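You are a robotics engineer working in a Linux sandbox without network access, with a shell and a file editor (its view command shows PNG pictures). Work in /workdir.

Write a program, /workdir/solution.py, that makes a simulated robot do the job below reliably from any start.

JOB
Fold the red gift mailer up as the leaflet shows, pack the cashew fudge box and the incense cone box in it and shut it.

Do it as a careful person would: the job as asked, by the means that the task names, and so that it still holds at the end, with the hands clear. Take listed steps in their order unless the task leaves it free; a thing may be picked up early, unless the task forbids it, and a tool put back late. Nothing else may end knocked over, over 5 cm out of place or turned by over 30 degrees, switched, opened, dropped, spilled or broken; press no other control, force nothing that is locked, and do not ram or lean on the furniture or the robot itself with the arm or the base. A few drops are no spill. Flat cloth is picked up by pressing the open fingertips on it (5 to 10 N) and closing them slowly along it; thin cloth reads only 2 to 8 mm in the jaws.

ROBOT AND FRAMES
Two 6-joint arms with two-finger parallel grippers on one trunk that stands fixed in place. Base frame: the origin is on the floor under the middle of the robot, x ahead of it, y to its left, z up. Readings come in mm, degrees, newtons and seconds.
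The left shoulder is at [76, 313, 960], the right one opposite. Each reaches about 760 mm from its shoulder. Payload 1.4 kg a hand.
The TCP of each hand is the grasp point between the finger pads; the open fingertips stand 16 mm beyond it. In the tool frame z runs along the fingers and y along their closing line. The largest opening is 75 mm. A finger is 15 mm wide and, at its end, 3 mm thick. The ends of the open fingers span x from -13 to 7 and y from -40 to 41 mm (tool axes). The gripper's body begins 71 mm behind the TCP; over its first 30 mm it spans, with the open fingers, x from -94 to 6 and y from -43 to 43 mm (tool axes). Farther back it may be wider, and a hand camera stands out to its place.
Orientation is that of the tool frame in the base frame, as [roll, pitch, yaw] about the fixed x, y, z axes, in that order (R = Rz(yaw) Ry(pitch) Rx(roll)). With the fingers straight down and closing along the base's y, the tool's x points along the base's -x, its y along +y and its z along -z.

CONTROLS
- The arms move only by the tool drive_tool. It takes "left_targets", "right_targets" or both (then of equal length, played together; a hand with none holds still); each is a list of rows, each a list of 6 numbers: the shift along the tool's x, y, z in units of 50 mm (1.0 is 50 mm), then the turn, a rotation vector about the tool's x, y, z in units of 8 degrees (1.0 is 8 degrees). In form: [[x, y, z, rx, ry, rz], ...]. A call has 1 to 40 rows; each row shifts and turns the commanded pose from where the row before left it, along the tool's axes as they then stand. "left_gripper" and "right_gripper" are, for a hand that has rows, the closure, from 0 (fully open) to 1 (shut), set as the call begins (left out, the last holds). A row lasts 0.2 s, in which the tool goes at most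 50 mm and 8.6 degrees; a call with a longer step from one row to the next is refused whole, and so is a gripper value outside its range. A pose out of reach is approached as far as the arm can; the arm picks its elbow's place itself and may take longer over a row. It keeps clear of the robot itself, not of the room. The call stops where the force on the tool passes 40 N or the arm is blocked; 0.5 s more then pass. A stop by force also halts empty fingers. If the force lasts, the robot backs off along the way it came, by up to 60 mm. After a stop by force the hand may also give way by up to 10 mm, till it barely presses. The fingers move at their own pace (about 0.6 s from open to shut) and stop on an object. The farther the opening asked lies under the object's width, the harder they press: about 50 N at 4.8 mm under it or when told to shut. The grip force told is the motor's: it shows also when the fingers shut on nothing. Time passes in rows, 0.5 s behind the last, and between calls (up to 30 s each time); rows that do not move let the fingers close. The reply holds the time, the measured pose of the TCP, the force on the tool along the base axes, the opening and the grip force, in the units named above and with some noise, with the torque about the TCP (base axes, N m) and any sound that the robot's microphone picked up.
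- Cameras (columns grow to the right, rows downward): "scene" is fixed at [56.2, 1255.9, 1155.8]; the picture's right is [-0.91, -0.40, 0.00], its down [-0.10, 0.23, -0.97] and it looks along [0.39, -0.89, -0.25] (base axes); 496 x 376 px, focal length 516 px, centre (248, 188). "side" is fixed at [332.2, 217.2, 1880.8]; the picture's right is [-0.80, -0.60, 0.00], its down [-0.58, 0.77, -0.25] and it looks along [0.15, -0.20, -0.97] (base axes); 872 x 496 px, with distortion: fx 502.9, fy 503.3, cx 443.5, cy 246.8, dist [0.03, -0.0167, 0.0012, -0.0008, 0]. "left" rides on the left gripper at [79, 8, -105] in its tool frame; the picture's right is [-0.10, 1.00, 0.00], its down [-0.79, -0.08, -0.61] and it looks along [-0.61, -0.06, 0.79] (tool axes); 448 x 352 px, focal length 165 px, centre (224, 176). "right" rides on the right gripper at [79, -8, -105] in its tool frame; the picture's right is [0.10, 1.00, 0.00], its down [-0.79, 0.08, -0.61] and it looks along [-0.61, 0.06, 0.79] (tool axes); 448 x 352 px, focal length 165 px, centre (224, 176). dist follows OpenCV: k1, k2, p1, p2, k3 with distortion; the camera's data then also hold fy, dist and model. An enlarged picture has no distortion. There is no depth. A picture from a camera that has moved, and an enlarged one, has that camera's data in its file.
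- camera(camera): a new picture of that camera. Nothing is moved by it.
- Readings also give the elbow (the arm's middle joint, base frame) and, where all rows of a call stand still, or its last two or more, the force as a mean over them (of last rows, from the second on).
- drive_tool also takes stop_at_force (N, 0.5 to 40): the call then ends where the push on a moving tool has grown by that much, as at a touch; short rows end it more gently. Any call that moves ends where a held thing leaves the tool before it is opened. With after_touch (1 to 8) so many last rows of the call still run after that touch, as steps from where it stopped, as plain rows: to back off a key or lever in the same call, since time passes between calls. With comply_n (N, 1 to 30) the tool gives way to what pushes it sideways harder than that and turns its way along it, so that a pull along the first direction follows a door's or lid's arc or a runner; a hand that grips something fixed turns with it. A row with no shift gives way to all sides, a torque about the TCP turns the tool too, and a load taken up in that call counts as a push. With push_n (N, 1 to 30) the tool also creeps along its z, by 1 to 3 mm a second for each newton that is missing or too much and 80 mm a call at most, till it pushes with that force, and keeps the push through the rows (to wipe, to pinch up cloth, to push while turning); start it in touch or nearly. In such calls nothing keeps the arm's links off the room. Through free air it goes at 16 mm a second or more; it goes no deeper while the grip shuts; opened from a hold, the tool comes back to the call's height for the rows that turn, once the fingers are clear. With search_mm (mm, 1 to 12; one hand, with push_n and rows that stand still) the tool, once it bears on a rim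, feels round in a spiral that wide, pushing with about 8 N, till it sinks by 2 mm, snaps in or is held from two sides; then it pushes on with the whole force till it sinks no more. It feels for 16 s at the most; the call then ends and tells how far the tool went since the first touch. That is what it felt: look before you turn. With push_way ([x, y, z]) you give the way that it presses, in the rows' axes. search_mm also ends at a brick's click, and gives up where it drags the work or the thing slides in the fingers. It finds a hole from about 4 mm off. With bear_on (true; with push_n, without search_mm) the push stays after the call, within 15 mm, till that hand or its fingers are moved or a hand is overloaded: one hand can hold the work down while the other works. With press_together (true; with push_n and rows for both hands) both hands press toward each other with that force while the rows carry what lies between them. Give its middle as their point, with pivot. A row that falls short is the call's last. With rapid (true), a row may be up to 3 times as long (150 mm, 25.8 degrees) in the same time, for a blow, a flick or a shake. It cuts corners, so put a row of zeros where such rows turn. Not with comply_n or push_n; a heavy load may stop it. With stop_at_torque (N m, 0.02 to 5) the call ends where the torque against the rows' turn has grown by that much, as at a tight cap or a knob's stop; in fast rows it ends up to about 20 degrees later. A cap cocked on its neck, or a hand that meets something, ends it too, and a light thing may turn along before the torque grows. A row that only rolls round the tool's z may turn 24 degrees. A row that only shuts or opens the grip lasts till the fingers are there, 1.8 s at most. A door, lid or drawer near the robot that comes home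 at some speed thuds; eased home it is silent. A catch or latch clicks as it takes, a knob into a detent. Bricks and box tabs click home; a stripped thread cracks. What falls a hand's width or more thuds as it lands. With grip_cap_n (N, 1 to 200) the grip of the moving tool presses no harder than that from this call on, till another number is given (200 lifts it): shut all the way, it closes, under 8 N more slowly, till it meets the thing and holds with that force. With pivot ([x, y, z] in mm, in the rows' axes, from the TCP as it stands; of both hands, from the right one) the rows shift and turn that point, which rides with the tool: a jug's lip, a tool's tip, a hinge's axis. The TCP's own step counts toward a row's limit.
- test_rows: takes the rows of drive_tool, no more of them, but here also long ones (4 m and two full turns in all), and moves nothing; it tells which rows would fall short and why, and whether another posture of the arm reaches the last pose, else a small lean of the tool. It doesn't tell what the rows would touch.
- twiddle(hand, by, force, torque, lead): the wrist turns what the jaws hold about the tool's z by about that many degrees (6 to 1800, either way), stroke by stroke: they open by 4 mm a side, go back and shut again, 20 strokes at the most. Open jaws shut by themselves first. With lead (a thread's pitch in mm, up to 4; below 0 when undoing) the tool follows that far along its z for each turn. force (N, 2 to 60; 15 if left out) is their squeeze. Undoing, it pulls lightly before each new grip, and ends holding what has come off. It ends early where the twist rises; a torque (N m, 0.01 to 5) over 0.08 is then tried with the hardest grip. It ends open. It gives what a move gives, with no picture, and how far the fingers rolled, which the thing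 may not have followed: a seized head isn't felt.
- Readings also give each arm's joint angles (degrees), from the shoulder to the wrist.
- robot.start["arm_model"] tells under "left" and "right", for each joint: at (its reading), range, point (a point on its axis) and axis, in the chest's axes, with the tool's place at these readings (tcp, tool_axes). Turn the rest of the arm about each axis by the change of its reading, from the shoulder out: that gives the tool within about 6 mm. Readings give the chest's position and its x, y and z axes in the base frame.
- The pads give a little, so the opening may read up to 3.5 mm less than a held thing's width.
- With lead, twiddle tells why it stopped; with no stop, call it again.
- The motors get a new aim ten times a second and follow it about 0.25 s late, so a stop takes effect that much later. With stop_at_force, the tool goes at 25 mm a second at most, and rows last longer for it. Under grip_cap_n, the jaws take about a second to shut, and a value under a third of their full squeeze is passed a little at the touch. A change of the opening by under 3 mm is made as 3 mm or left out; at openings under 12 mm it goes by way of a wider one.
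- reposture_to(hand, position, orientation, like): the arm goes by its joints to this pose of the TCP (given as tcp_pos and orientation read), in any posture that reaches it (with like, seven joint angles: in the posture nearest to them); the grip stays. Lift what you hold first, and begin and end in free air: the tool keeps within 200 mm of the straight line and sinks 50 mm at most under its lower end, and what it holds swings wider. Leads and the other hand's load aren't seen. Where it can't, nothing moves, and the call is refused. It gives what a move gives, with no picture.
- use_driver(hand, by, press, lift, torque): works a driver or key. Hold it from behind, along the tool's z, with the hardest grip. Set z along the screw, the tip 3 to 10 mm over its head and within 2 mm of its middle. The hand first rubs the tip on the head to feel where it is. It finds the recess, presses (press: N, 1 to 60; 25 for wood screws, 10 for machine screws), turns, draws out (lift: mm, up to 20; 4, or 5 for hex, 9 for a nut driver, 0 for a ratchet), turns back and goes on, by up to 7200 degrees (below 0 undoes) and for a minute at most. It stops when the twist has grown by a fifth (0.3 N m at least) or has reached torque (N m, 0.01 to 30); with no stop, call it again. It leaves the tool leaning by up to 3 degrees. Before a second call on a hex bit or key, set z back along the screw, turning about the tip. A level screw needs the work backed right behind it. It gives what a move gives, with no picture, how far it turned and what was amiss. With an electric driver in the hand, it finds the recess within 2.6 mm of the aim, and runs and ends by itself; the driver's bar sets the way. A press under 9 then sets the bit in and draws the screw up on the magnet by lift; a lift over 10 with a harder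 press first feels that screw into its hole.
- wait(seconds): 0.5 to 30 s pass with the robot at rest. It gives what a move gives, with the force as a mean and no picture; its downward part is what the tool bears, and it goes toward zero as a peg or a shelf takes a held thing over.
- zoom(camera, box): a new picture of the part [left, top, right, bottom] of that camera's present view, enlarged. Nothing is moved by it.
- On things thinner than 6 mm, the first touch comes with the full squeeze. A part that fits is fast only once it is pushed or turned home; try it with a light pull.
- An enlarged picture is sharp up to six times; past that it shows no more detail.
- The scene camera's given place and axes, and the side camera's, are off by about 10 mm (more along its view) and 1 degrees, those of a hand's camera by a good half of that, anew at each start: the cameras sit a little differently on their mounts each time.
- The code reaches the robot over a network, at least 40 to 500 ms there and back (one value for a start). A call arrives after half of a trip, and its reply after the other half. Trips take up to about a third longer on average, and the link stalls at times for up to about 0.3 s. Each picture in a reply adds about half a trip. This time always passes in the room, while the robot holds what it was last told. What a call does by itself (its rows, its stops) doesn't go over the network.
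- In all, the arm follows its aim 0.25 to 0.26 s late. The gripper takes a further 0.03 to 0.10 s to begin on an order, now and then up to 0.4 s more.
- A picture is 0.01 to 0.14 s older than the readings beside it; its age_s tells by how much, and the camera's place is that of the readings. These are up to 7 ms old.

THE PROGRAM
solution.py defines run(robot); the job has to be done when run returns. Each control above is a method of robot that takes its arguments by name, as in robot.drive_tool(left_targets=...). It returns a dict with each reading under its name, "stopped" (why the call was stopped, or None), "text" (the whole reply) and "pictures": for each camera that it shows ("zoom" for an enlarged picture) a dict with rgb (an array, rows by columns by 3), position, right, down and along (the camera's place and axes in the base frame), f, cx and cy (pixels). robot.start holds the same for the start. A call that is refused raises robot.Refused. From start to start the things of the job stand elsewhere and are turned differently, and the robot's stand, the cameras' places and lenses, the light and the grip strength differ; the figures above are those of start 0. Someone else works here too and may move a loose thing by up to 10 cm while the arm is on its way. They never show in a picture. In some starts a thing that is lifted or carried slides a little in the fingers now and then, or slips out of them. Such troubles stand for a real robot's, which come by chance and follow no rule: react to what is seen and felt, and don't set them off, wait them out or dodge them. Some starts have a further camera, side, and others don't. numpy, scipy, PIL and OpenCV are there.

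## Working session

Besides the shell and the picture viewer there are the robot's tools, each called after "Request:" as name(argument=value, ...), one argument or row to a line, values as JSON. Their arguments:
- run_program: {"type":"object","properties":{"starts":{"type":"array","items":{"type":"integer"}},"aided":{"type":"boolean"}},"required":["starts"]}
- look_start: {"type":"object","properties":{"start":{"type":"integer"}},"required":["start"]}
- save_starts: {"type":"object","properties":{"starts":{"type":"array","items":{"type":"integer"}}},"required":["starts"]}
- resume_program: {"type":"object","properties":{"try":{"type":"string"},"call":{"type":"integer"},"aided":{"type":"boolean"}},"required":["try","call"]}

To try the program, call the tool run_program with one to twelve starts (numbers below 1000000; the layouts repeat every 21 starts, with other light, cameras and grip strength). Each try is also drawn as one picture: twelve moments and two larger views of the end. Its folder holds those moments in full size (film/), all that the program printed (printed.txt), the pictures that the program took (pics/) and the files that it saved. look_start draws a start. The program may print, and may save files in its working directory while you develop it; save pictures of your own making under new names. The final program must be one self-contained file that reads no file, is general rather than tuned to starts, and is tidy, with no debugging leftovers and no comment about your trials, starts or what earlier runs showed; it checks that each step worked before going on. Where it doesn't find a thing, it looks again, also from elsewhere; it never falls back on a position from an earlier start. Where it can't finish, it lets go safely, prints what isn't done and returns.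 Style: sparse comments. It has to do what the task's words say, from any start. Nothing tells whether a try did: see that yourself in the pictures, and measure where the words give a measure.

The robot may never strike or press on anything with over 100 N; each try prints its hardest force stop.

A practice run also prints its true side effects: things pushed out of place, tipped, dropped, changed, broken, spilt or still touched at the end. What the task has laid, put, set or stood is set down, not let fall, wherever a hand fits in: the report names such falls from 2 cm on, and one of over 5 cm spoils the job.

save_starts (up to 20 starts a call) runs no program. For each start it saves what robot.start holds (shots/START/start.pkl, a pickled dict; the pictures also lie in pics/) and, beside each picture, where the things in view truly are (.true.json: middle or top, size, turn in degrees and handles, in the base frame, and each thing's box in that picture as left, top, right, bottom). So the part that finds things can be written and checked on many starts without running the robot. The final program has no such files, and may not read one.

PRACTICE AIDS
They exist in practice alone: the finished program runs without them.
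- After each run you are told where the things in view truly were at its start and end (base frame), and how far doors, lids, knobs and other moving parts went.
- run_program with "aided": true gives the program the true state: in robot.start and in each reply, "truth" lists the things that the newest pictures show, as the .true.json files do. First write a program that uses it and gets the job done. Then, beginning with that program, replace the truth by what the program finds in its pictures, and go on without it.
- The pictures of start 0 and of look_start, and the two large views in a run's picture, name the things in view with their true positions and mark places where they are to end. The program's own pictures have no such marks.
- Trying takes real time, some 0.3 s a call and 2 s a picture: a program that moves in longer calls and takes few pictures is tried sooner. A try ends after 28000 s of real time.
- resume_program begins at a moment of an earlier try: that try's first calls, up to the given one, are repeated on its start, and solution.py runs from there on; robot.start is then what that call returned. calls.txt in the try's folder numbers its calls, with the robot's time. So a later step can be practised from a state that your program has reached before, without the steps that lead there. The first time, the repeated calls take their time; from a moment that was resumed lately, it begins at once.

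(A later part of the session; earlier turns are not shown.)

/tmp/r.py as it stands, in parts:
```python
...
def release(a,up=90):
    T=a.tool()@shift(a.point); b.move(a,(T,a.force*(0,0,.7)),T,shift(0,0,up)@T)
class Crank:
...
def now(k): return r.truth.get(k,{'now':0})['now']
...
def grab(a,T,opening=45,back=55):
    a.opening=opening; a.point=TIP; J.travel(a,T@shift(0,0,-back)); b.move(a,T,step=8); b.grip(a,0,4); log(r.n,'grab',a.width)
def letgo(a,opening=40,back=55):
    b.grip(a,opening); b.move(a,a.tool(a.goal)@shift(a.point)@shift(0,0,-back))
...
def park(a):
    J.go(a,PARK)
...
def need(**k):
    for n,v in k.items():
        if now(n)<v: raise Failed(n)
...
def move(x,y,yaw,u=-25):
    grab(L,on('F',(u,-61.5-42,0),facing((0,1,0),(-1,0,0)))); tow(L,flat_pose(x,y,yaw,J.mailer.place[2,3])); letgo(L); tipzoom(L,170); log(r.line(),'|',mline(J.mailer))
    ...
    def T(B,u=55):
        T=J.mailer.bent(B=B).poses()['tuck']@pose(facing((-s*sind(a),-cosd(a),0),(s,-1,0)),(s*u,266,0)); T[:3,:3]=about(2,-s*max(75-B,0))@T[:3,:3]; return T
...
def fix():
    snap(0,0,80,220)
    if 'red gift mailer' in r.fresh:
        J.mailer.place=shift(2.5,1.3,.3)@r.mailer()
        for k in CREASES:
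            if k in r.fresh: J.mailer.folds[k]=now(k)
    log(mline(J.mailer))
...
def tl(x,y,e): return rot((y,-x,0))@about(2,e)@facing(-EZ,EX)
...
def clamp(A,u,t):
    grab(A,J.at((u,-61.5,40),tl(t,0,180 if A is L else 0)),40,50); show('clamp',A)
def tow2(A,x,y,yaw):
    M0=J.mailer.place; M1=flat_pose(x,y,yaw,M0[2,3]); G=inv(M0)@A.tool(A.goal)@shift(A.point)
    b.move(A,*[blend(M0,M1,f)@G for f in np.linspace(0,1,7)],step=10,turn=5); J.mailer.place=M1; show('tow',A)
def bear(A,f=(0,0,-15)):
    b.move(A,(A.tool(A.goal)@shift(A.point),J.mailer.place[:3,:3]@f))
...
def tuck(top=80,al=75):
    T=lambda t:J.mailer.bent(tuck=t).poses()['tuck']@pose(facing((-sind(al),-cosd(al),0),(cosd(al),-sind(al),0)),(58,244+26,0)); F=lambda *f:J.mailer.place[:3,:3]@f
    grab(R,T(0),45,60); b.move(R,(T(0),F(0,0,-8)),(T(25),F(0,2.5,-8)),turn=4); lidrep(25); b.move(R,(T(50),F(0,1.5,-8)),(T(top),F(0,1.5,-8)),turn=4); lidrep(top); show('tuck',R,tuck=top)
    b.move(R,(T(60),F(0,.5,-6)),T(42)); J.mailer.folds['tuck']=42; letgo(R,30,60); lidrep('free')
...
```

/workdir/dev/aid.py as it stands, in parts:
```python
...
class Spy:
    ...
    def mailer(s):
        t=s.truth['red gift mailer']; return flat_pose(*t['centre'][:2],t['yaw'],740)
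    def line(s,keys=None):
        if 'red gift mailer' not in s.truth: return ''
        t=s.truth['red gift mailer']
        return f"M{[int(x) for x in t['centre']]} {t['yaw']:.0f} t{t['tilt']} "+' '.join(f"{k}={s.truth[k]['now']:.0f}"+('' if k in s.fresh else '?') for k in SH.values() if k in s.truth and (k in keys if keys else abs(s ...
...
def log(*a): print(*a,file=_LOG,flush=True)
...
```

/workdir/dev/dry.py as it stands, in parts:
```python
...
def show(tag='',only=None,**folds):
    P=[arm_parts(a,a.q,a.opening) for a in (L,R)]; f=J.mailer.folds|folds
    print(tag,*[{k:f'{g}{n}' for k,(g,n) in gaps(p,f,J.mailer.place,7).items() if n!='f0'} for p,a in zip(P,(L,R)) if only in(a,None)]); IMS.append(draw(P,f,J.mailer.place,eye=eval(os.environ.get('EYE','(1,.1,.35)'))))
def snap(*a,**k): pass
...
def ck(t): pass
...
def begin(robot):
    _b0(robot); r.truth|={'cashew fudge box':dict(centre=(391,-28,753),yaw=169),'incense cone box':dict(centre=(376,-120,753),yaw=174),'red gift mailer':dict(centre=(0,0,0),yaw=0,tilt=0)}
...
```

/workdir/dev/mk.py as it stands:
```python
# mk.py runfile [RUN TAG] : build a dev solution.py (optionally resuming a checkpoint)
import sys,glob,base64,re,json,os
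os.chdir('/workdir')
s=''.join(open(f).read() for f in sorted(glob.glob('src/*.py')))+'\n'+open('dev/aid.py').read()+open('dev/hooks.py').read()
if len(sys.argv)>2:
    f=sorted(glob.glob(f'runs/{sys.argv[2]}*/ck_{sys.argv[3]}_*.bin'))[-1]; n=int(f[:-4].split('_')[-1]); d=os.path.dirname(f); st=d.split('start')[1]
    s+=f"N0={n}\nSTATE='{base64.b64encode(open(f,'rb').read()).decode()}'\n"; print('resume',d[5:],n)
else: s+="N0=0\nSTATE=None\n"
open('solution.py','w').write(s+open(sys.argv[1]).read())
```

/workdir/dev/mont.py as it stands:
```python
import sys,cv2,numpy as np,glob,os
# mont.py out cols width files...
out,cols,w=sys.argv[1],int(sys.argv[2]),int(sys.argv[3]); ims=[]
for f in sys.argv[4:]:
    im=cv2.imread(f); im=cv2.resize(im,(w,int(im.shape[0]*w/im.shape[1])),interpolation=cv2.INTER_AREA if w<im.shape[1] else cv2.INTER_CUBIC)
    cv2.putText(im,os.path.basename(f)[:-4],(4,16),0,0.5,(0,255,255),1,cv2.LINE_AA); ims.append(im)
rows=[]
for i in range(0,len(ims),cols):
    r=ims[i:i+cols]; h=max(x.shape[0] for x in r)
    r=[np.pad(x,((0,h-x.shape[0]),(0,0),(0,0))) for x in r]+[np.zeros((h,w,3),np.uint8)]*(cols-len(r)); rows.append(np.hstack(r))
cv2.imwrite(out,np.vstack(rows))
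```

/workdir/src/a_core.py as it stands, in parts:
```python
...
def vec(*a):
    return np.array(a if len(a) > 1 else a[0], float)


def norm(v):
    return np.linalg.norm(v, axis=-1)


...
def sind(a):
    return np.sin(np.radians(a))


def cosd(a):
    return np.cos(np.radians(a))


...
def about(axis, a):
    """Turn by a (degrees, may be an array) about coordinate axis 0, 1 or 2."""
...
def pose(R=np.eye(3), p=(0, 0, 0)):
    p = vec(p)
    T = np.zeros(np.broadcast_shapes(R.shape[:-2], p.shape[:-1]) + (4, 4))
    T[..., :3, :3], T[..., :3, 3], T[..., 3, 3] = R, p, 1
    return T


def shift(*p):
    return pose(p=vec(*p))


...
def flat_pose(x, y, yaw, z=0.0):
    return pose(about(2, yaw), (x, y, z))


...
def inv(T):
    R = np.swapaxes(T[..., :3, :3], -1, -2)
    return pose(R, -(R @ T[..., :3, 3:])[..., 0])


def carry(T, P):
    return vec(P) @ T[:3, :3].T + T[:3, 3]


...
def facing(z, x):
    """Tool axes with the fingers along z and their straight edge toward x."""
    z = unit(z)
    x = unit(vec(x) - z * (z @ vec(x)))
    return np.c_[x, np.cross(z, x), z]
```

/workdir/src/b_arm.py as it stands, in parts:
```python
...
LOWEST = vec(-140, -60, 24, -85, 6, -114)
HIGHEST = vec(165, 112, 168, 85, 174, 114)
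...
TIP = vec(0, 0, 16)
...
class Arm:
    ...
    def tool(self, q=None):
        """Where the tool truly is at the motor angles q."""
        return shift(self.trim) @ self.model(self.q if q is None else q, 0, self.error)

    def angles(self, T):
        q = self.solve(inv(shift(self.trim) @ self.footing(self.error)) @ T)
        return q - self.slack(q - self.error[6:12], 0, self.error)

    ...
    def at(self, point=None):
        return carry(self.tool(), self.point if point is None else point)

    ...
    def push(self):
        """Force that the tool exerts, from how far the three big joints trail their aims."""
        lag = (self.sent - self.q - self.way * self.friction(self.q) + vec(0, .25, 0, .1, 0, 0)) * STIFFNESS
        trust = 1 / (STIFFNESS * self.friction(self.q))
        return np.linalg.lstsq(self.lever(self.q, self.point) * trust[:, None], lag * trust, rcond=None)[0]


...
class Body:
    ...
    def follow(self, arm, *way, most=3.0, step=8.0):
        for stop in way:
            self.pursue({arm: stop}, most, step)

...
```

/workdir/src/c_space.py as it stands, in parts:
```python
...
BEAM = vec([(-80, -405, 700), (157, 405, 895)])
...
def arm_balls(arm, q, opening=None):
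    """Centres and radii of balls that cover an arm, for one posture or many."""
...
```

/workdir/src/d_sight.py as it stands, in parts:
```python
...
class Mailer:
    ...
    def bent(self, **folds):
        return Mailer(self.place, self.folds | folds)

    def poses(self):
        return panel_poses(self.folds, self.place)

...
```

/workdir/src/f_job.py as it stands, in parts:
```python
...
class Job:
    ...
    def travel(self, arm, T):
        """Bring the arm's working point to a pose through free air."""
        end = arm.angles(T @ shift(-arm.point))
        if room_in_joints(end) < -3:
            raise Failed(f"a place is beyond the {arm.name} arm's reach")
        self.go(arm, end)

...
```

```bash
cd /workdir && sed -n 200,262p dev/y1.py; cat dev/geo.py dev/last.sh; ls runs | tail -5
```

```text
def crank(c,A,rr,Q,f,most=11):
    for a in A:
        for i in range(3):
            b.move(c.arm,c.arc(a,rr,Q(a),0,f),step=7); am,rm,_,_=c.rep(); f=np.clip(f+.15*np.radians(a-am)*rr,0,most); c.S.append('f%.1f'%f)
            if a-am<15: break
    c.flush()
def tl(x,y,e): return rot((y,-x,0))@about(2,e)@facing(-EZ,EX)
EARS={'earFL':[(-62,5,18,0),(30,10,15,0),(80,17,5,0),(150,25,-15,5)],
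 'earBL':[(-62,24,0,-100),(-20,27,0,-90),(20,29,4,-75),(80,15,12,-10),(115,3,18,0),(150,-10,32,0)],
 'earFR':[(-62,-25,15,0),(30,-40,15,0),(80,-45,5,-15),(150,-50,-10,-15)],
 'earBR':[(-62,-50,-10,-90),(-20,-45,-15,-75),(20,-48,-10,-55),(80,-40,10,-5),(115,-32,14,5),(150,-30,24,0)]}
def ear2(A,name,top=150,reps=1):
    s=SIDES[name[-1]]; w=WALLS[name[-2]]; C=crease(name,w*(61.5+15)); A.opening=0; A.point=TIP; a0=J.mailer.folds[name]; K=vec(EARS[name])
    W=lambda a,rr=46,f=1:arcp(C,a,rr,tl(*[np.interp(a,K[:,0],k) for k in K.T[1:]]),f*np.interp(a,(a0-10,20,160),(0,1.5,2)))
    J.travel(A,shift(0,0,25)@W(a0-27,52)[0]); show(name); b.move(A,*[W(a) for a in np.linspace(a0-25,0,4)],step=10); show('0',**{name:10}); tipzoom(A,120); lo=20
    for i in range(reps):
        b.move(A,*[W(a) for a in np.linspace(lo,100,5)],step=10); arcr(C,A); tipzoom(A,120); lo=60
        b.move(A,*[(W(a)[0],W(a)[1]-EZ) for a in np.linspace(115,top,3)],step=8); arcr(C,A); tipzoom(A,120)
        if not i: show('top',**{name:top+9})
        b.move(A,*[W(a,46,.3) for a in np.linspace(top-15,45,5)],step=14)
    b.move(A,shift(0,0,70)@W(45,55)[0]); J.mailer.folds[name]=80; tipzoom(A,150)
def holdR():
    R.opening=0; R.point=TIP; H=tl(-38,20,-135); J.travel(R,J.at((70,0,80),H)); hold(R,(70,0),H,(-3,1,-15)); show('holdR')
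def ear3(A,name,top=150,rr=35):
    s=SIDES[name[-1]]; w=WALLS[name[-2]]; C=crease(name,w*(61.5+14)); A.opening=0; A.point=TIP; a0=min(J.mailer.folds[name],0); K=vec(EARS[name])
    W=lambda a,rr=rr,f=1:arcp(C,a,rr,tl(*[np.interp(a,K[:,0],k) for k in K.T[1:]]),f*np.interp(a,(a0,60,160),(0,1,1.3)))
    J.travel(A,shift(0,0,25)@W(a0-30,46)[0]); show(name); b.move(A,*[W(a,x) for a,x in zip(np.linspace(a0-28,20,4),np.linspace(44,rr,4))],step=10); show('0',**{name:32}); arcr(C,A); tipzoom(A,120)
    b.move(A,*[W(a) for a in np.linspace(40,100,4)],step=8); arcr(C,A); tipzoom(A,120)
    b.move(A,*[W(a) for a in np.linspace(115,top,3)],step=6); arcr(C,A); tipzoom(A,120); show('top',**{name:top+15})
    b.move(A,*[W(a,rr,0) for a in np.linspace(top-15,45,5)],shift(0,0,70)@W(45,55)[0],step=12); J.mailer.folds[name]=88; tipzoom(A,150)
EARS={'earFL':[(-62,8,20,15),(20,15,15,15),(70,15,5,15),(110,15,-5,15),(150,20,-17,15)],
 'earBL':[(-62,20,-5,-110),(-20,24,-5,-95),(20,38,10,-75),(70,35,20,-60),(110,33,25,-42),(150,27,35,-25)],
 'earFR':[(-62,-17,15,0),(-20,-22,22,5),(20,-32,20,15),(70,-47,5,15),(110,-45,-10,0),(150,-41,-10,0)],
 'earBR':[(-62,-50,-10,-90),(-20,-45,-13,-90),(20,-41,0,-105),(70,-40,10,-120),(110,-35,25,-135),(150,-31,42,-138)]}
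def holdL(u=-70):
    L.opening=0; L.point=TIP; H=tl(25,10,-90); J.travel(L,J.at((u,-5,80),H)); hold(L,(u,-5),H,(2,0,-15)); show('holdL')
def holdL(u=-52):
    L.opening=0; L.point=TIP; H=tl(25,20,195); J.travel(L,J.at((u,15,90),H)); hold(L,(u,15),H,(2,0,-15)); show('holdL')
EARS={'earFL':[(-62,10,25,15),(-20,12,30,12),(20,20,27,3),(70,30,10,0),(110,30,-7,0),(155,23,-23,0)],
 'earBL':[(-62,20,-5,-110),(-20,22,-8,-100),(20,38,3,-75),(70,38,16,-60),(110,34,26,-43),(155,28,39,-28)],
 'earFR':[(-62,-14,20,0),(-20,-17,26,0),(20,-35,30,0),(70,-48,15,-25),(110,-48,3,-45),(155,-46,-8,-55)],
 'earBR':[(-62,-50,-10,-90),(-20,-45,-13,-90),(20,-41,0,-105),(70,-40,10,-120),(110,-35,25,-135),(155,-31,42,-138)]}
def ear3(A,name,top=158,rr=40):
    s=SIDES[name[-1]]; w=WALLS[name[-2]]; C=crease(name,w*61.5); A.opening=0; A.point=TIP; a0=J.mailer.folds[name]; K=vec(EARS[name])
    W=lambda a,rr=rr,f=1,z=None:arcp(crease(name,w*(61.5+(z or np.interp(a,(60,top),(21,10))))),a,rr,tl(*[np.interp(a,K[:,0],k) for k in K.T[1:]]),f*np.clip((a-a0)/50,0,1))
    J.travel(A,shift(0,0,20)@W(a0-30,47)[0]); show(name); an=np.arange(top,a0-25,-20.)[::-1]
    for a in an:
        b.follow(A,W(a)); arcr(C,A)
        if int(top-a) in(0,60,140): tipzoom(A,120); show(a,**{name:a+8})
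    b.move(A,*[W(a,rr,0,10) for a in np.linspace(top-15,50,5)],shift(0,0,70)@W(45,55)[0],step=12); J.mailer.folds[name]=88; tipzoom(A,150)
EARS['earFL']=[(-62,10,25,15),(-20,12,30,12),(20,20,27,3),(70,30,10,0),(110,30,-3,-10),(155,27,-13,-30)]
def front4():
    P=J.at; c=Crank(R,(-25,-61.5),90,180)
    T=L.tool()@shift(TIP); b.move(L,(T,-14*EZ),T,P((-75,5,80),lean(25,12,180)),P((-140,0,130),lean(19,5,180))); c.rep()
    flatten(c,48,(34,-4),162,13); show('F161',F=161,earFL=-75,earFR=-75)
    b.move(R,*[c.arc(a,50,(40,-4),(a-85)/25,(a-85)/14) for a in (130,115,100,85)],c.arc(60,55,(40,)),step=6)
    b.move(R,c.arc(60,110,(30,))); J.mailer.folds|=dict(F=85,earFL=-39,earFR=-39); fix()
def ear3(A,name,top=160,rr=40):
    s=SIDES[name[-1]]; w=WALLS[name[-2]]; C=crease(name,w*61.5); A.opening=0; A.point=TIP; a0=J.mailer.folds[name]; K=vec(EARS[name])
    W=lambda a,rr=None,f=1,z=None:arcp(crease(name,w*(61.5+(z or np.interp(a,(20,65,top),(13,21,10))))),a,rr or np.interp(a,(20,100),(43,38)),tl(*[np.interp(a,K[:,0],k) for k in K.T[1:]]),f*np.clip((a-a0)/50,0,1))
    J.travel(A,shift(0,0,25)@W(a0-30,47)[0]); an=np.arange(top,a0-25,-20.)[::-1]; S=[]
    for a in an:
        b.follow(A,W(a)); p=carry(inv(C),A.at()); S.append('%.0f/%.0f/%.0f:%.1f'%(atand(p[2],p[1]),norm(p[1:]),abs(p[0]),norm(A.push())))
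from scipy.spatial import ConvexHull
import pickle
np.set_printoptions(precision=1, suppress=True, linewidth=220)
def arms():
    st=pickle.load(open('/workdir/shots/0/start.pkl','rb'))
    class X: start=st
    return list(Body(X).arms.values())
def _dots():
    D={}
    for k,(_,_,_,o) in PANELS.items():
        e=np.concatenate([np.linspace(a,b,int(norm(b-a)/2)+2)[:-1] for a,b in zip(o,np.roll(o,-1,0))])
        g=[(x,y,0) for x in np.arange(o[:,0].min()+2,o[:,0].max(),4) for y in np.arange(o[:,1].min()+2,o[:,1].max(),4) if cv2.pointPolygonTest(np.float32(o[:,:2]),(x,y),False)>0]
        D[k]=np.r_[e,vec(g)]
    return D
DOTS=_dots()
PN=['f0','f1','f2','f3']*2+['plate','lump','stalk','cam','motor','j5','link4','j4','fore','upper']
def gaps(parts,folds,M,lim=25):
    """{panel:(gap,part)} under lim, and table"""
    Ps=panel_poses(folds,M); out={}
    W={k:carry(Ps[k],d) for k,d in DOTS.items()}
    for n,p in zip(PN,parts):
        t=p[:,2].min()-M[2,3]
        if t<out.get('table',(lim,))[0]: out['table']=(round(t),n)
        lo,hi=p.min(0)-lim,p.max(0)+lim; E=None
        for k,w in W.items():
            w=w[((w>lo)&(w<hi)).all(1)]
            if not len(w): continue
            if E is None: E=np.unique(ConvexHull(p).equations.round(4),axis=0)
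            g=(w@E[:,:3].T+E[:,3]).max(1).min()-1.5
            if g<out.get(k,(lim,))[0]: out[k]=(round(g),n)
    return out
_DIRS=unit(np.random.default_rng(0).normal(size=(1500,3)))
def apart(A,B):
    a=np.array([(p@_DIRS.T).min(0) for p in A]); b=np.array([(p@_DIRS.T).max(0) for p in B])
    g=(a[:,None]-b[None]).max(2); i,j=np.unravel_index(g.argmin(),g.shape); return round(g.min()),PN[i],PN[j]
def draw(partsets,folds,M,eye=(1,.6,.8),size=400,span=620,centre=None):
    R=facing(-vec(eye),np.cross(-vec(eye),(0,0,1)) if abs(eye[2])<50 else (0,-1,0)); c=M[:3,3]+(0,0,90) if centre is None else centre
    im=np.full((size,size,3),235,'u1'); zb=np.full((size,size),1e9); yy,xx=np.mgrid[:size,:size]
    def face(p,col):
        d=(p-c)@R*size/span; d[:,:2]+=size/2; n=unit(np.cross(d,np.roll(d,-1,0)).sum(0))
        if abs(n[2])<.02: n[2]=.02
        m=np.zeros((size,size),'u1'); cv2.fillPoly(m,[np.int32(d[:,:2]*8)],1,shift=3)
        if len(p)>3: cv2.polylines(m,[np.int32(d[:,:2]*8)],True,2,shift=3)
        I=np.nonzero(m); z=np.clip(d[0,2]-((xx[I]-d[0,0])*n[0]+(yy[I]-d[0,1])*n[1])/n[2],d[:,2].min(),d[:,2].max()); ok=z<zb[I]; I=(I[0][ok],I[1][ok])
        zb[I]=z[ok]; im[I]=vec(col)*(.45+.55*abs(n@unit((.4,.5,.8))))*np.where(m[I]==2,.4,1)[:,None]
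    Ps=panel_poses(folds,M)
    for k,v in PANELS.items(): face(carry(Ps[k],v[3]),(70,70,240))
    for parts,col in zip(partsets,((220,160,90),(110,200,110))):
        for p in parts:
            for s in ConvexHull(p).simplices: face(p[s],col)
    return im
def sheet(ims,cols=4,f='/tmp/m.png'):
    ims=ims+[0*ims[0]]*(-len(ims)%cols); cv2.imwrite(f,np.vstack([np.hstack(ims[i:i+cols]) for i in range(0,len(ims),cols)]))
from scipy.spatial import cKDTree
def leans(toward,tilt,edge):
    G=np.array(np.meshgrid(toward,tilt,edge,indexing='ij')).reshape(3,-1).T
    return G,np.array([lean(*g) for g in G])
def rate(arm,T,opening,dots,others=(),skip=0,table=740):
    """per tool pose: joint room, card gap, arm gap, beam gap, table gap. skip: ignore finger balls with radius<=skip"""
    q=arm.angles(T); P,rad=arm_balls(arm,q,opening); k=rad>skip
    card=(cKDTree(dots).query(P[...,k,:],distance_upper_bound=90)[0].clip(0,90)-rad[k]-1.5).min(-1)
    gap=np.full(card.shape,99.)
    for O,ro in others:
        for o,r_ in zip(O,ro): gap=np.minimum(gap,(norm(P-o)-rad-r_).min(-1))
    return np.stack([room_in_joints(q),card,gap,(norm(P-np.clip(P,*BEAM))-rad).min(-1),(P[...,2]-rad-table)[...,rad>8].min(-1)],-1)
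def top(G,S,need=(12,15,35,25,15),n=5):
    sc=(S-need).min(-1)
    for i in np.argsort(-sc)[:n]: print(G[i],S[i].round(),'score %.0f'%sc[i])
#!/bin/bash
# last.sh [N cols width] : log + montage of the last N pictures of the newest run (RUN=... to choose)
d=$(ls -d /workdir/runs/${RUN}* | tail -1); echo $d; [ -z "$Q" ] && cat $d/log.txt; rm -f /tmp/m.png
p=$(ls $d/pics/*.png 2>/dev/null | grep -v /000_ | grep "${G:-.}" | tail -${1:-6})
[ -n "$p" ] && python3 /workdir/dev/mont.py /tmp/m.png ${2:-3} ${3:-448} $p
true
073_start28
074_start28
075_start28
076_start28
077_start28
```

```bash
cd /workdir && cat runs/077*/log.txt; cat runs/075*/log.txt | tail -22
```

```text
447 snap B=90 lid=0 tuck=38 wingL=92 wingR=94 earBR=90 outerR=90 topL=81 topR=81 innerL=98 innerR=99
447 (0, 38.2) M[411, 198, 741] -91 t0 lid=0 tuck=38 [-0.  0. -1.] [ 0. -0.  1.] [-12.  40.  -4.] [-0.7  0.3]
449 snap F=91 B=91 lid=11 tuck=43 wingL=92 wingR=94 outerL=90 outerR=90 topL=81 topR=81 innerL=98 innerR=99
449 (6, 60, 2.5, -0.5) M[411, 198, 741] -91 t0 lid=11 tuck=43 [ 0. -0. -3.] [ 0. -0.  1.] [-14.  29.  -4.] [-1.4  2.4]
451 snap F=91 B=91 lid=14 tuck=66 wingL=92 wingR=94 outerL=90 outerR=90 topL=81 topR=81 innerL=98 innerR=99
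451 (10, 78, 5, -1) M[411, 198, 741] -91 t0 lid=14 tuck=66 [ 0.  1. -6.] [ 0. -0.  1.] [-14.  28.  -4.] [-1.9  5.4]
453 snap F=91 B=91 lid=9 tuck=92 wingL=92 wingR=94 outerL=90 outerR=90 topL=81 topR=81 innerL=98 innerR=99
453 (9, 95, 6.5, -1) M[411, 198, 741] -91 t0 lid=9 tuck=92 [ 1.  3. -8.] [ 0. -0.  1.] [-13.  27.  -5.] [-0.9  8.4]
455 snap F=91 B=91 lid=7 tuck=121 wingL=92 wingR=94 earBR=90 outerR=90 topL=81 topR=81 innerL=98 innerR=99
455 (5, 110, 6.5) M[411, 198, 741] -91 t0 lid=7 tuck=121 [ 1.  2. -7.] [ 0. -0.  1.] [-14.  26.  -5.] [2.8 6.7]
457 snap F=91 B=91 lid=4 tuck=134 wingL=92 wingR=94 earBR=90 outerR=90 topL=81 topR=81 innerL=98 innerR=99
457 (3, 122, 6.5, 1) M[411, 198, 742] -91 t0 lid=4 tuck=134 [ 1.  1. -5.] [ 0. -0.  1.] [-14.  35.  -5.] [3.2 4.2]
459 snap F=91 B=91 lid=6 tuck=113 wingL=92 wingR=94 earBR=90 outerR=90 topL=81 topR=81 innerL=98 innerR=99
459 (8, 105, 4.5, 1) M[411, 198, 741] -91 t0 lid=6 tuck=113 [ 0. -0. -2.] [ 0. -0.  1.] [-10.  51.  -6.] [1.3 1.8]
461 snap F=91 B=91 tuck=69 wingL=92 wingR=94 earBR=90 outerR=90 topL=81 topR=81 innerL=98 innerR=99
461 (18, 95, 3.5, 1.7) M[411, 198, 741] -91 t0 lid=0 tuck=69 [ 0. -1.  0.] [ 0. -0.  1.] [-11.  67.  53.] [0.7 0. ]
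463 snap F=91 tuck=69 wingL=92 wingR=94 earBR=90 outerL=90 outerR=90 topL=81 topR=81 innerL=98 innerR=99
463 (28, 88, 3, 1.7) M[411, 198, 741] -91 t0 lid=0 tuck=69 [ 0.  0. -0.] [ 0. -0.  1.] [-13.  81.  66.] [-0. -0.]
465 snap F=91 tuck=69 wingL=92 wingR=94 earBR=90 outerL=90 outerR=90 topL=81 topR=81 innerL=98 innerR=99
465 (40, 85, 2.5, 1.2) M[411, 198, 741] -91 t0 lid=0 tuck=69 [0. 0. 0.] [ 0. -0.  1.] [-13.  83.  82.] [-0.3 -0.2]
== ck l40 465 32s
457 snap F=91 B=91 lid=26 tuck=126 wingL=92 wingR=94 outerL=90 outerR=90 topL=81 topR=81 innerL=98 innerR=99
457 30 M[407, 200, 741] -96 t0 F=91 B=91 lid=26 tuck=126 wingL=92 wingR=94 [ 1.  3. -4.] [-0. -1. -2.]
459 snap F=91 B=91 lid=27 tuck=125 wingL=92 wingR=94 outerL=90 outerR=90 topL=81 topR=81 innerL=98 innerR=99
459 40 M[406, 200, 741] -97 t0 F=91 B=91 lid=27 tuck=125 wingL=92 wingR=94 [ 1.  3. -3.] [ 0. -2. -2.]
461 snap F=91 B=91 lid=20 tuck=96 wingL=92 wingR=94 outerL=90 outerR=90 topL=81 topR=81 innerL=98 innerR=99
461 50 M[401, 200, 741] -99 t0 F=91 B=91 lid=20 tuck=96 wingL=92 wingR=94 [ 1.  3. -3.] [-0. -2. -3.]
463 snap F=91 B=91 lid=14 tuck=84 wingL=92 wingR=94 earBL=90 outerL=90 outerR=90 topL=81 topR=81 innerL=98 innerR=99
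463 58 M[389, 202, 741] -102 t0 F=91 B=91 lid=14 tuck=84 wingL=92 wingR=94 [ 0.  2. -2.] [ 0. -3. -2.]
465 snap F=91 B=91 lid=11 tuck=84 wingL=92 wingR=93 outerL=90 outerR=90 topL=81 topR=81 innerL=98 innerR=99
465 66 M[380, 204, 741] -104 t0 F=91 B=91 lid=11 tuck=84 wingL=92 wingR=93 [ 0.  1. -0.] [ 0. -3. -2.]
== ck in 465 99s
467 snap F=91 B=91 lid=13 tuck=72 wingL=92 wingR=93 outerL=90 outerR=90 topL=81 topR=81 innerL=98 innerR=99
467 off M[365, 207, 741] -109 t0 F=91 B=91 lid=13 tuck=72 wingL=92 wingR=93 [ 0. -0. -1.] [ 1. -2. -1.]
470 snap F=91 B=91 lid=12 tuck=72 wingL=92 wingR=93 outerL=90 outerR=90 topL=81 topR=81 innerL=98 innerR=99
470 7 M[363, 209, 741] -110 t0 F=91 B=91 lid=12 tuck=72 wingL=92 wingR=93 [ 0.  1. -1.] [-1. -0. -4.]
472 snap F=91 B=91 lid=12 tuck=72 wingL=92 wingR=93 outerL=90 outerR=90 topL=81 topR=81 innerL=98 innerR=99
472 13 M[363, 209, 742] -110 t0 F=91 B=91 lid=12 tuck=72 wingL=92 wingR=93 [ 0.  1. -1.] [ -0.  -0. -10.]
474 snap F=91 B=91 lid=12 tuck=72 wingL=92 wingR=93 outerL=90 outerR=90 topL=81 topR=81 innerL=98 innerR=99
474 20 M[363, 209, 742] -110 t0 F=91 B=91 lid=12 tuck=72 wingL=92 wingR=93 [ 0.  1. -1.] [ -0.  -1. -18.]
476 snap F=91 B=91 lid=12 tuck=72 wingL=92 wingR=93 outerL=90 outerR=90 topL=81 topR=81 innerL=98 innerR=99
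476 end M[362, 210, 741] -110 t0 F=91 B=91 lid=12 tuck=72 wingL=92 wingR=93 [ 0.  1. -1.] [ 1. -1.  2.]
== ck shut 476 127s
```

```bash
cd /workdir
cat > dev/y2.py <<'E'
def vrep(tag):
    snap(0,0,90,150); P=Mailer(shift(2.5,1.3,.3)@r.mailer(),{k:now(k) for k in('B','lid','tuck')}).poses(); o=R.width/2
    log(r.n,tag,r.line(['lid','tuck']),(J.mailer.place[:3,:3].T@R.push()).round(1),'A',(carry(inv(P['tuck']),R.at((0,o,16)))-(0,244,0)).round(),'B',(carry(inv(P['lid']),R.at((0,-o,16)))-(0,124.6,0)).round(),R.width,b.reply['right_gripper_force'])
VU,VB=8,28
def VQ(g): return J.mailer.place[:3,:3]@about(0,-g)@tl(-VB,0,0)
def VA(th,t,g,rr,N=0,off=0):
    P=J.mailer.bent(lid=th,tuck=t).poses()['tuck']; return pose(VQ(g),carry(P,(VU,244+rr,-2.5-off))),P[:3,2]*N
def VL(th,g,s,N=0,off=0):
    P=J.mailer.bent(lid=th).poses()['lid']; return pose(VQ(g),carry(P,(VU,124.6+s,-2.5-off))),P[:3,2]*N
def vee1():
    t0=J.mailer.folds['tuck']; R.opening=75; R.point=vec(0,37.5,16); F=lambda *f:J.mailer.place[:3,:3]@f
    J.travel(R,VA(0,t0,35,46,0,25)[0]); show('pre',R)
    for w in((0,t0,35,46),(10,t0+6,35,44,2.5),(14,68,35,42,5),(10,92,35,41,6),(7,113,35,41,5.5)): b.follow(R,VA(*w)); vrep(w[:2])
    R.opening=53; R.point=vec(0,26.5,16); b.move(R,VA(7,116,35,41,5.5),rest=2); vrep('closed'); show('closed',R,lid=7,tuck=116); ck('vee')
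    for th,f in((16,(-.5,-6)),(26,(-1.7,-6.5)),(38,(-.5,-6)),(50,(.5,-5.5)),(60,(1,-5)),(68,(1,-4.5))):
        b.follow(R,(VA(th,116,42-th,41)[0],F(0,*f))); vrep(th)
    show('in',R,lid=68,tuck=116); ck('in')
E
cat dev/y1.py dev/y2.py > /tmp/r.py; cat >> /tmp/r.py <<'E'
def lidrep(tag,A=None): vrep(tag)
def run(robot):
    begin(robot); bear(L,(0,0,0)); tow2(L,400,165,-112); letgo(L); park(L); fix(); tuck(92,78); J.mailer.folds['tuck']=45; fix(); ck('tuck'); vee1()
E
python3 dev/mk.py /tmp/r.py 074 wingR; EYE='(-.3,1,.3)' python3 dev/dry.py -v
```

```text
resume 074_start28 425
bear:1338<run:1491 room 28 l6 | arms 121 plate f0 | table 80 f2
tow2:1336<run:1491 room 10 l6 | arms 105 plate f0 | table 80 f2
tow {'F': '-2f1'}
letgo:1083<run:1491 room 8 l6 | arms 105 f3 f0 | table 90 f2
go:962<park:1088<run:1491 room 12 l6 | arms 110 plate cam | table 143 f2
go:962<travel:955<grab:1081<tuck:1413<run:1491 room 21 r6 | arms 146 cam BEAM | table 135 cam
grab:1081<tuck:1413<run:1491 room 39 r3 | arms 161 j4 BEAM | table 133 cam
tuck:1413<run:1491 room 41 r4 | arms 129 j4 BEAM | table 129 cam
tuck:1413<run:1491 room 1 r4 | arms 26 j4 BEAM | table 130 cam
tuck {'wingR': '3f1'}
tuck:1414<run:1491 room 4 r4 | arms 30 j4 BEAM | table 133 cam
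letgo:1083<tuck:1414<run:1491 room 25 r3 | arms 98 j4 BEAM | table 134 camTraceback (most recent call last):
  File "/workdir/dev/dry.py", line 49, in <module>
    try: run(Fake()); print('dry ok')
         ~~~^^^^^^^^
  File "solution", line 1491, in run
  File "solution", line 1483, in vee1
  File "solution", line 954, in travel
Failed: a place is beyond the right arm's reach
```

```bash
cd /workdir && cat dev/y1.py dev/y2.py > /tmp/r.py; cat >> /tmp/r.py <<'E'
def run(robot):
    global VB
    begin(robot); R.point=vec(0,37.5,16); R.opening=75
    for p in((400,165,-112),(410,190,-105),(415,200,-92),(420,140,-105),(380,190,-112)):
      J.mailer.place=flat_pose(*p,740)
      for VB in(30,40,50):
        S=[]
        for w in((0,45,35,46,0,25),(0,45,20,46,0,25),(10,92,30,41),(7,116,35,41),(7,116,25,41),(38,116,4,41),(68,116,-26,41)):
            q=R.angles(VA(*w)[0]@shift(-R.point)); m=np.minimum(q-LOWEST,HIGHEST-q); S.append('%d(j%d)'%(m.min(),m.argmin()+1))
        print(p,VB,*S)
E
python3 dev/mk.py /tmp/r.py 074 wingR; python3 dev/dry.py
```

```text
resume 074_start28 425
(400, 165, -112) 30 -80(j3) -66(j3) -35(j3) -41(j3) -32(j3) 25(j3) 48(j3)
(400, 165, -112) 40 -39(j3) -28(j3) 17(j3) 11(j3) 19(j3) 49(j3) 65(j3)
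(400, 165, -112) 50 15(j3) 23(j3) 43(j5) 39(j5) 46(j5) 65(j3) 65(j3)
(410, 190, -105) 30 -125(j3) -105(j3) -73(j3) -82(j3) -69(j3) -15(j3) 42(j3)
(410, 190, -105) 40 -83(j3) -66(j3) -34(j3) -42(j3) -32(j3) 32(j3) 59(j3)
(410, 190, -105) 50 -40(j3) -29(j3) 18(j3) 9(j3) 19(j3) 52(j3) 68(j2)
(415, 200, -92) 30 -187(j3) -154(j3) -121(j3) -137(j3) -116(j3) -36(j3) 45(j3)
(415, 200, -92) 40 -147(j3) -118(j3) -84(j3) -98(j3) -79(j3) 5(j3) 59(j3)
(415, 200, -92) 50 -103(j3) -80(j3) -46(j3) -58(j3) -43(j3) 35(j3) 67(j2)
(420, 140, -105) 30 -112(j3) -89(j3) -57(j3) -68(j3) -53(j3) 23(j3) 58(j3)
(420, 140, -105) 40 -72(j3) -53(j3) -21(j3) -30(j3) -18(j3) 46(j3) 71(j3)
(420, 140, -105) 50 -31(j3) -17(j3) 30(j3) 23(j3) 31(j3) 58(j5) 60(j3)
(380, 190, -112) 30 -75(j3) -64(j3) -34(j3) -39(j3) -31(j3) 20(j3) 41(j3)
(380, 190, -112) 40 -34(j3) -27(j3) 19(j3) 14(j3) 20(j3) 46(j3) 60(j3)
(380, 190, -112) 50 20(j3) 25(j3) 46(j5) 41(j5) 47(j3) 63(j3) 69(j3)
dry ok
```

```bash
cd /workdir && sed -i 's/\bR\./L./g; s/(R,/(L,/g; s/,R)/,L)/g; s/,R,/,L,/g; s/right_gripper/left_gripper/; s/tl(-VB,0,0)/tl(VB,0,180)/; s/(0,o,16)/(0,XX,16)/; s/(0,-o,16)/(0,o,16)/; s/XX/-o/; s/vec(0,37.5/vec(0,-37.5/; s/vec(0,26.5/vec(0,-26.5/; s/VU,VB=8,28/VU,VB=0,10/' dev/y2.py; cat dev/y1.py dev/y2.py > /tmp/r.py; cat >> /tmp/r.py <<'E'
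def run(robot):
    global VB
    begin(robot); L.point=vec(0,-37.5,16); L.opening=75
    for p in((430,200,-15),(430,200,-35),(430,200,-55),(400,220,-30),(400,220,-50),(380,220,-30)):
      J.mailer.place=flat_pose(*p,740)
      for VB in(0,12,25):
        S=[]
        for w in((0,45,35,46,0,25),(0,45,20,46,0,25),(10,92,30,41),(7,116,35,41),(7,116,25,41),(38,116,4,41),(68,116,-26,41)):
            q=L.angles(VA(*w)[0]@shift(-L.point)); m=np.minimum(q-LOWEST,HIGHEST-q); S.append('%d(j%d)'%(m.min(),m.argmin()+1))
        print(p,VB,*S)
E
python3 dev/mk.py /tmp/r.py 074 wingR; python3 dev/dry.py
```

```text
resume 074_start28 425
(430, 200, -15) 0 -23(j4) -14(j4) 4(j4) 3(j4) 7(j4) 21(j4) 22(j4)
(430, 200, -15) 12 2(j4) 7(j4) 24(j4) 24(j4) 27(j4) 39(j4) 41(j4)
(430, 200, -15) 25 25(j4) 28(j4) 46(j4) 44(j5) 47(j4) 53(j3) 52(j3)
(430, 200, -35) 0 -47(j3) -32(j3) -16(j4) -27(j4) -10(j4) 19(j4) 37(j4)
(430, 200, -35) 12 -29(j4) -13(j4) 5(j4) 1(j4) 10(j4) 36(j4) 56(j4)
(430, 200, -35) 25 -2(j4) 11(j4) 25(j4) 22(j4) 29(j4) 54(j4) 40(j3)
(430, 200, -55) 0 -80(j3) -56(j3) -31(j4) -37(j3) -27(j4) 18(j4) 52(j4)
(430, 200, -55) 12 -60(j3) -35(j3) -17(j4) -28(j4) -8(j4) 31(j4) 45(j3)
(430, 200, -55) 25 -35(j3) -21(j4) 2(j4) -4(j4) 9(j4) 46(j4) 32(j3)
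(400, 220, -30) 0 -37(j4) -22(j4) -3(j4) -6(j4) 1(j4) 24(j4) 38(j4)
(400, 220, -30) 12 -14(j4) -1(j4) 12(j4) 10(j4) 17(j4) 39(j4) 50(j3)
(400, 220, -30) 25 5(j4) 16(j4) 30(j4) 28(j4) 34(j4) 47(j3) 34(j3)
(400, 220, -50) 0 -49(j3) -32(j4) -18(j4) -29(j4) -11(j4) 22(j4) 52(j3)
(400, 220, -50) 12 -36(j4) -23(j4) -3(j4) -9(j4) 2(j4) 36(j4) 38(j3)
(400, 220, -50) 25 -24(j4) -1(j4) 10(j4) 5(j4) 16(j4) 49(j4) 25(j3)
(380, 220, -30) 0 -28(j4) -14(j4) 0(j4) -1(j4) 5(j4) 26(j4) 39(j4)
(380, 220, -30) 12 -9(j4) 1(j4) 15(j4) 12(j4) 19(j4) 41(j4) 46(j3)
(380, 220, -30) 25 7(j4) 18(j4) 32(j4) 29(j4) 36(j4) 42(j3) 30(j3)
dry ok
```

```bash
cd /workdir && sed -i 's/VU,VB=0,10/VU,VB=-15,20/; s/vec(0,-37.5/vec(6,-37.5/; s/vec(0,-26.5/vec(6,-26.5/; s/(0,-o,16)/(6,-o,16)/; s/(0,o,16)/(6,o,16)/' dev/y2.py; cat dev/y1.py dev/y2.py > /tmp/r.py; cat >> /tmp/r.py <<'E'
def lidrep(tag,A=None): vrep(tag)
def run(robot):
    begin(robot); bear(L,(0,0,0)); letgo(L); J.travel(L,J.at((-130,-10,180),tl(15,0,180))); tuck(90,78); park(R); J.mailer.folds['tuck']=45; fix(); clamp(L,-55,15); tow2(L,425,200,-8); letgo(L); fix(); ck('tuck'); vee1()
E
python3 dev/mk.py /tmp/r.py 074 wingR; EYE='(1,.1,.2)' python3 dev/dry.py
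```

```text
resume 074_start28 425
tuck {'wingR': '3f1'}
clamp {'F': '-2f1', 'tuck': '-13j5'}
tow {'F': '-2f1'}
pre {}
closed {}
in {}
dry ok
```

View /tmp/m.png

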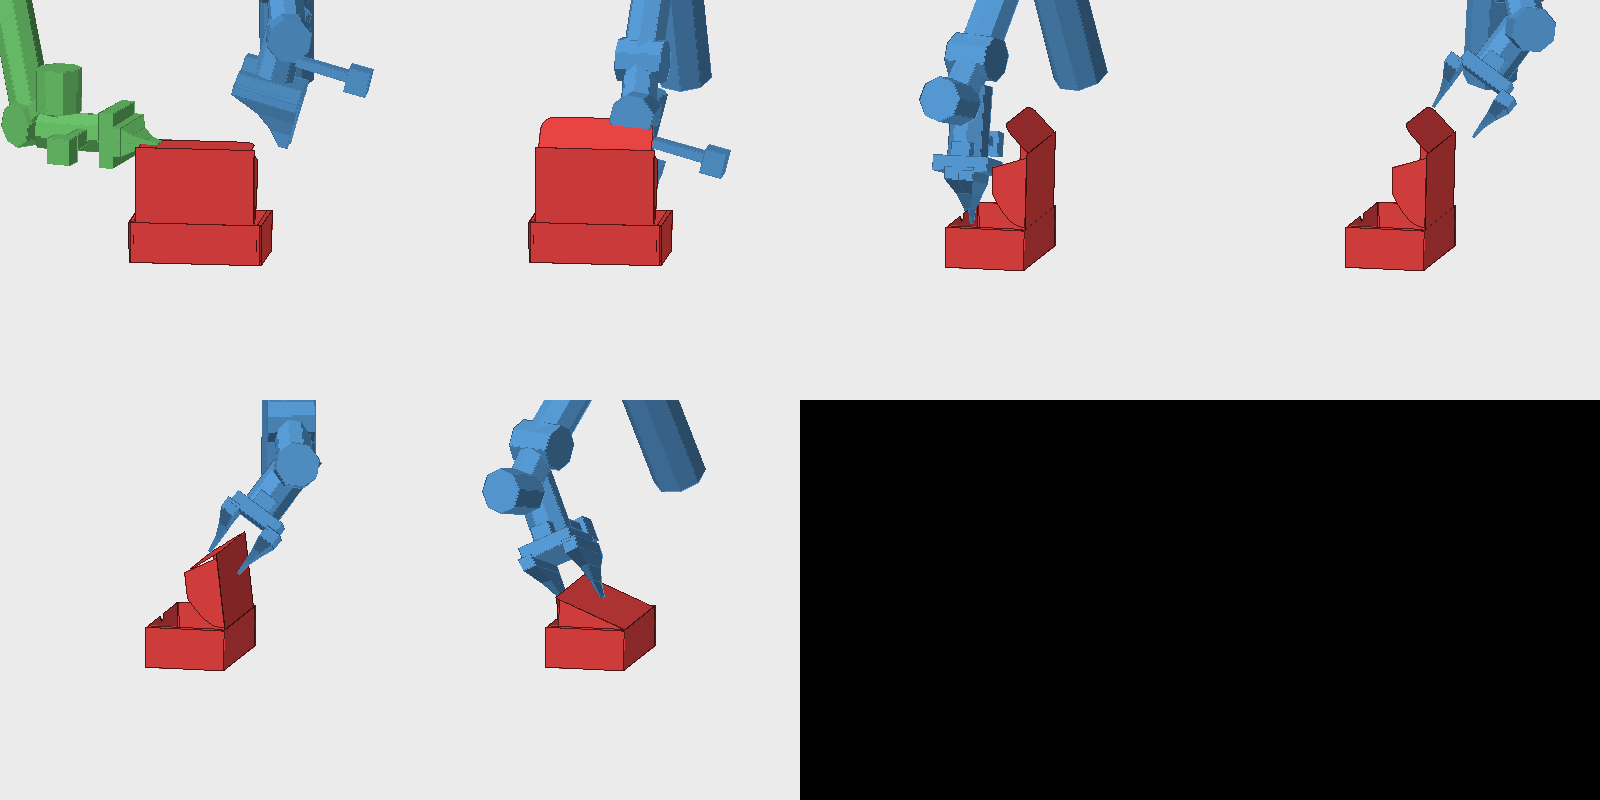

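```bash
cd /workdir && cat >> dev/y2.py <<'E'
def TK(t,al,u): return J.mailer.bent(tuck=t).poses()['tuck']@pose(facing((sind(al),-cosd(al),0),(-cosd(al),-sind(al),0)),(u,244+26,0))
def tuckL(top=85,al=55,u=-30):
    T=lambda t:TK(t,al,u); F=lambda *f:J.mailer.place[:3,:3]@f
    grab(L,T(0),45,60); b.move(L,(T(0),F(0,0,-8)),(T(25),F(0,2.5,-8)),turn=4); vrep(25); b.move(L,(T(50),F(0,1.5,-8)),(T(top),F(0,1.5,-8)),turn=4); vrep(top); show('tuck',L,tuck=top)
    b.move(L,(T(60),F(0,.5,-6)),T(44)); J.mailer.folds['tuck']=42; letgo(L,30,60); vrep('free')
E
cat dev/y1.py dev/y2.py > /tmp/r.py; cat >> /tmp/r.py <<'E'
def run(robot):
    begin(robot); L.point=TIP
    for p in((425,200,-8),(425,200,-18),(450,200,-12),(430,240,-12)):
      J.mailer.place=flat_pose(*p,740)
      for al,u in((35,-10),(45,-20),(55,-30),(65,-40)):
        S=[]
        for t in(0,45,80,95):
            q=L.angles(TK(t,al,u)@shift(-L.point)); m=np.minimum(q-LOWEST,HIGHEST-q); P,rad=arm_balls(L,q,0); S.append('%d(j%d)b%d'%(m.min(),m.argmin()+1,(norm(P-np.clip(P,*BEAM))-rad).min()))
        print(p,al,*S)
E
python3 dev/mk.py /tmp/r.py 074 wingR; python3 dev/dry.py
```

```text
resume 074_start28 425
(425, 200, -8) 35 51(j3)b141 36(j5)b119 4(j5)b94 -43(j4)b78
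(425, 200, -8) 45 37(j3)b110 34(j3)b96 9(j5)b79 -21(j4)b32
(425, 200, -8) 55 24(j3)b83 20(j3)b76 13(j3)b55 -23(j4)b0
(425, 200, -8) 65 12(j3)b63 7(j3)b62 2(j4)b31 -29(j4)b-19
(425, 200, -18) 35 52(j4)b152 42(j3)b125 11(j5)b97 -19(j4)b47
(425, 200, -18) 45 40(j3)b124 28(j3)b105 16(j3)b68 -21(j4)b15
(425, 200, -18) 55 27(j3)b99 15(j3)b89 6(j3)b42 -28(j4)b-10
(425, 200, -18) 65 15(j3)b81 4(j3)b80 -6(j4)b27 -37(j4)b-20
(450, 200, -12) 35 53(j4)b151 39(j5)b142 8(j5)b118 -17(j4)b83
(450, 200, -12) 45 43(j3)b136 35(j3)b120 15(j5)b93 -15(j4)b47
(450, 200, -12) 55 29(j3)b111 22(j3)b103 14(j3)b58 -20(j4)b17
(450, 200, -12) 65 17(j3)b93 9(j3)b92 0(j4)b33 -27(j4)b-6
(430, 240, -12) 35 52(j4)b149 41(j3)b125 11(j5)b99 -20(j4)b61
(430, 240, -12) 45 40(j3)b119 27(j3)b103 16(j3)b74 -22(j4)b25
(430, 240, -12) 55 27(j3)b93 14(j3)b85 5(j3)b45 -29(j4)b-3
(430, 240, -12) 65 15(j3)b74 3(j3)b73 -7(j4)b27 -38(j4)b-20
dry ok
```

```bash
cd /workdir && cat dev/y1.py dev/y2.py > /tmp/r.py; cat >> /tmp/r.py <<'E'
def run(robot):
    begin(robot); bear(L,(0,0,0)); tow2(L,435,200,-10); letgo(L); fix(); ck('P7'); tuckL(80,48,-15); fix(); ck('tuck'); vee1()
E
python3 dev/mk.py /tmp/r.py 074 wingR; EYE='(1,.1,.2)' python3 dev/dry.py
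```

```text
resume 074_start28 425
tow {'F': '-2f1'}
letgo:1083<run:1495 room 48 l3 | arms -2 j5 cam | table 90 f2
go:962<travel:955<grab:1081<tuckL:1492<run:1495 room 37 l2 | arms 8 f3 cam | table 142 f2
tuckL:1492<run:1495 room 15 l5 | arms 16 j5 cam | table 148 f2
tuck {}
tuckL:1493<run:1495 room 18 l5 | arms 17 j5 cam | table 148 f2
pre {}
closed {}
pursue:341<follow:348<vee1:1487<run:1495 room 52 l4 | arms -8 j5 cam | table 119 f2
pursue:341<follow:348<vee1:1487<run:1495 room 51 l4 | arms -28 link4 cam | table 99 f2
in {}
dry ok
```

```bash
cd /workdir && cat >> dev/y2.py <<'E'
def vee2():
    L.point=vec(6,26.5,16); s=carry(inv(J.mailer.bent(lid=68).poses()['lid']),carry(L.tool(L.goal),L.point))[1]-124.6; log('s',s)
    L.opening=75; L.point=vec(6,37.5,16); b.move(L,VL(72,-5,s,5),turn=7,rest=1); vrep('open')
    for N in(7,13,22): b.move(L,VL(90,0,s,N),step=4,rest=1); vrep(N)
    ck('down'); release(L); vrep('end')
E
cat dev/y1.py dev/y2.py > /tmp/r.py; cat >> /tmp/r.py <<'E'
def run(robot):
    begin(robot); park(R); bear(L,(0,0,0)); tow2(L,435,200,-10); letgo(L); fix(); ck('P7'); tuckL(80,48,-15); fix(); ck('tuck'); vee1(); need(lid=60,tuck=100); vee2()
E
python3 dev/mk.py /tmp/r.py 074 wingR; EYE='(1,.1,.2)' python3 dev/dry.py
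```

```text
resume 074_start28 425
tow {'F': '-2f1'}
tuck {}
pre {}
closed {}
in {}
dry ok
```

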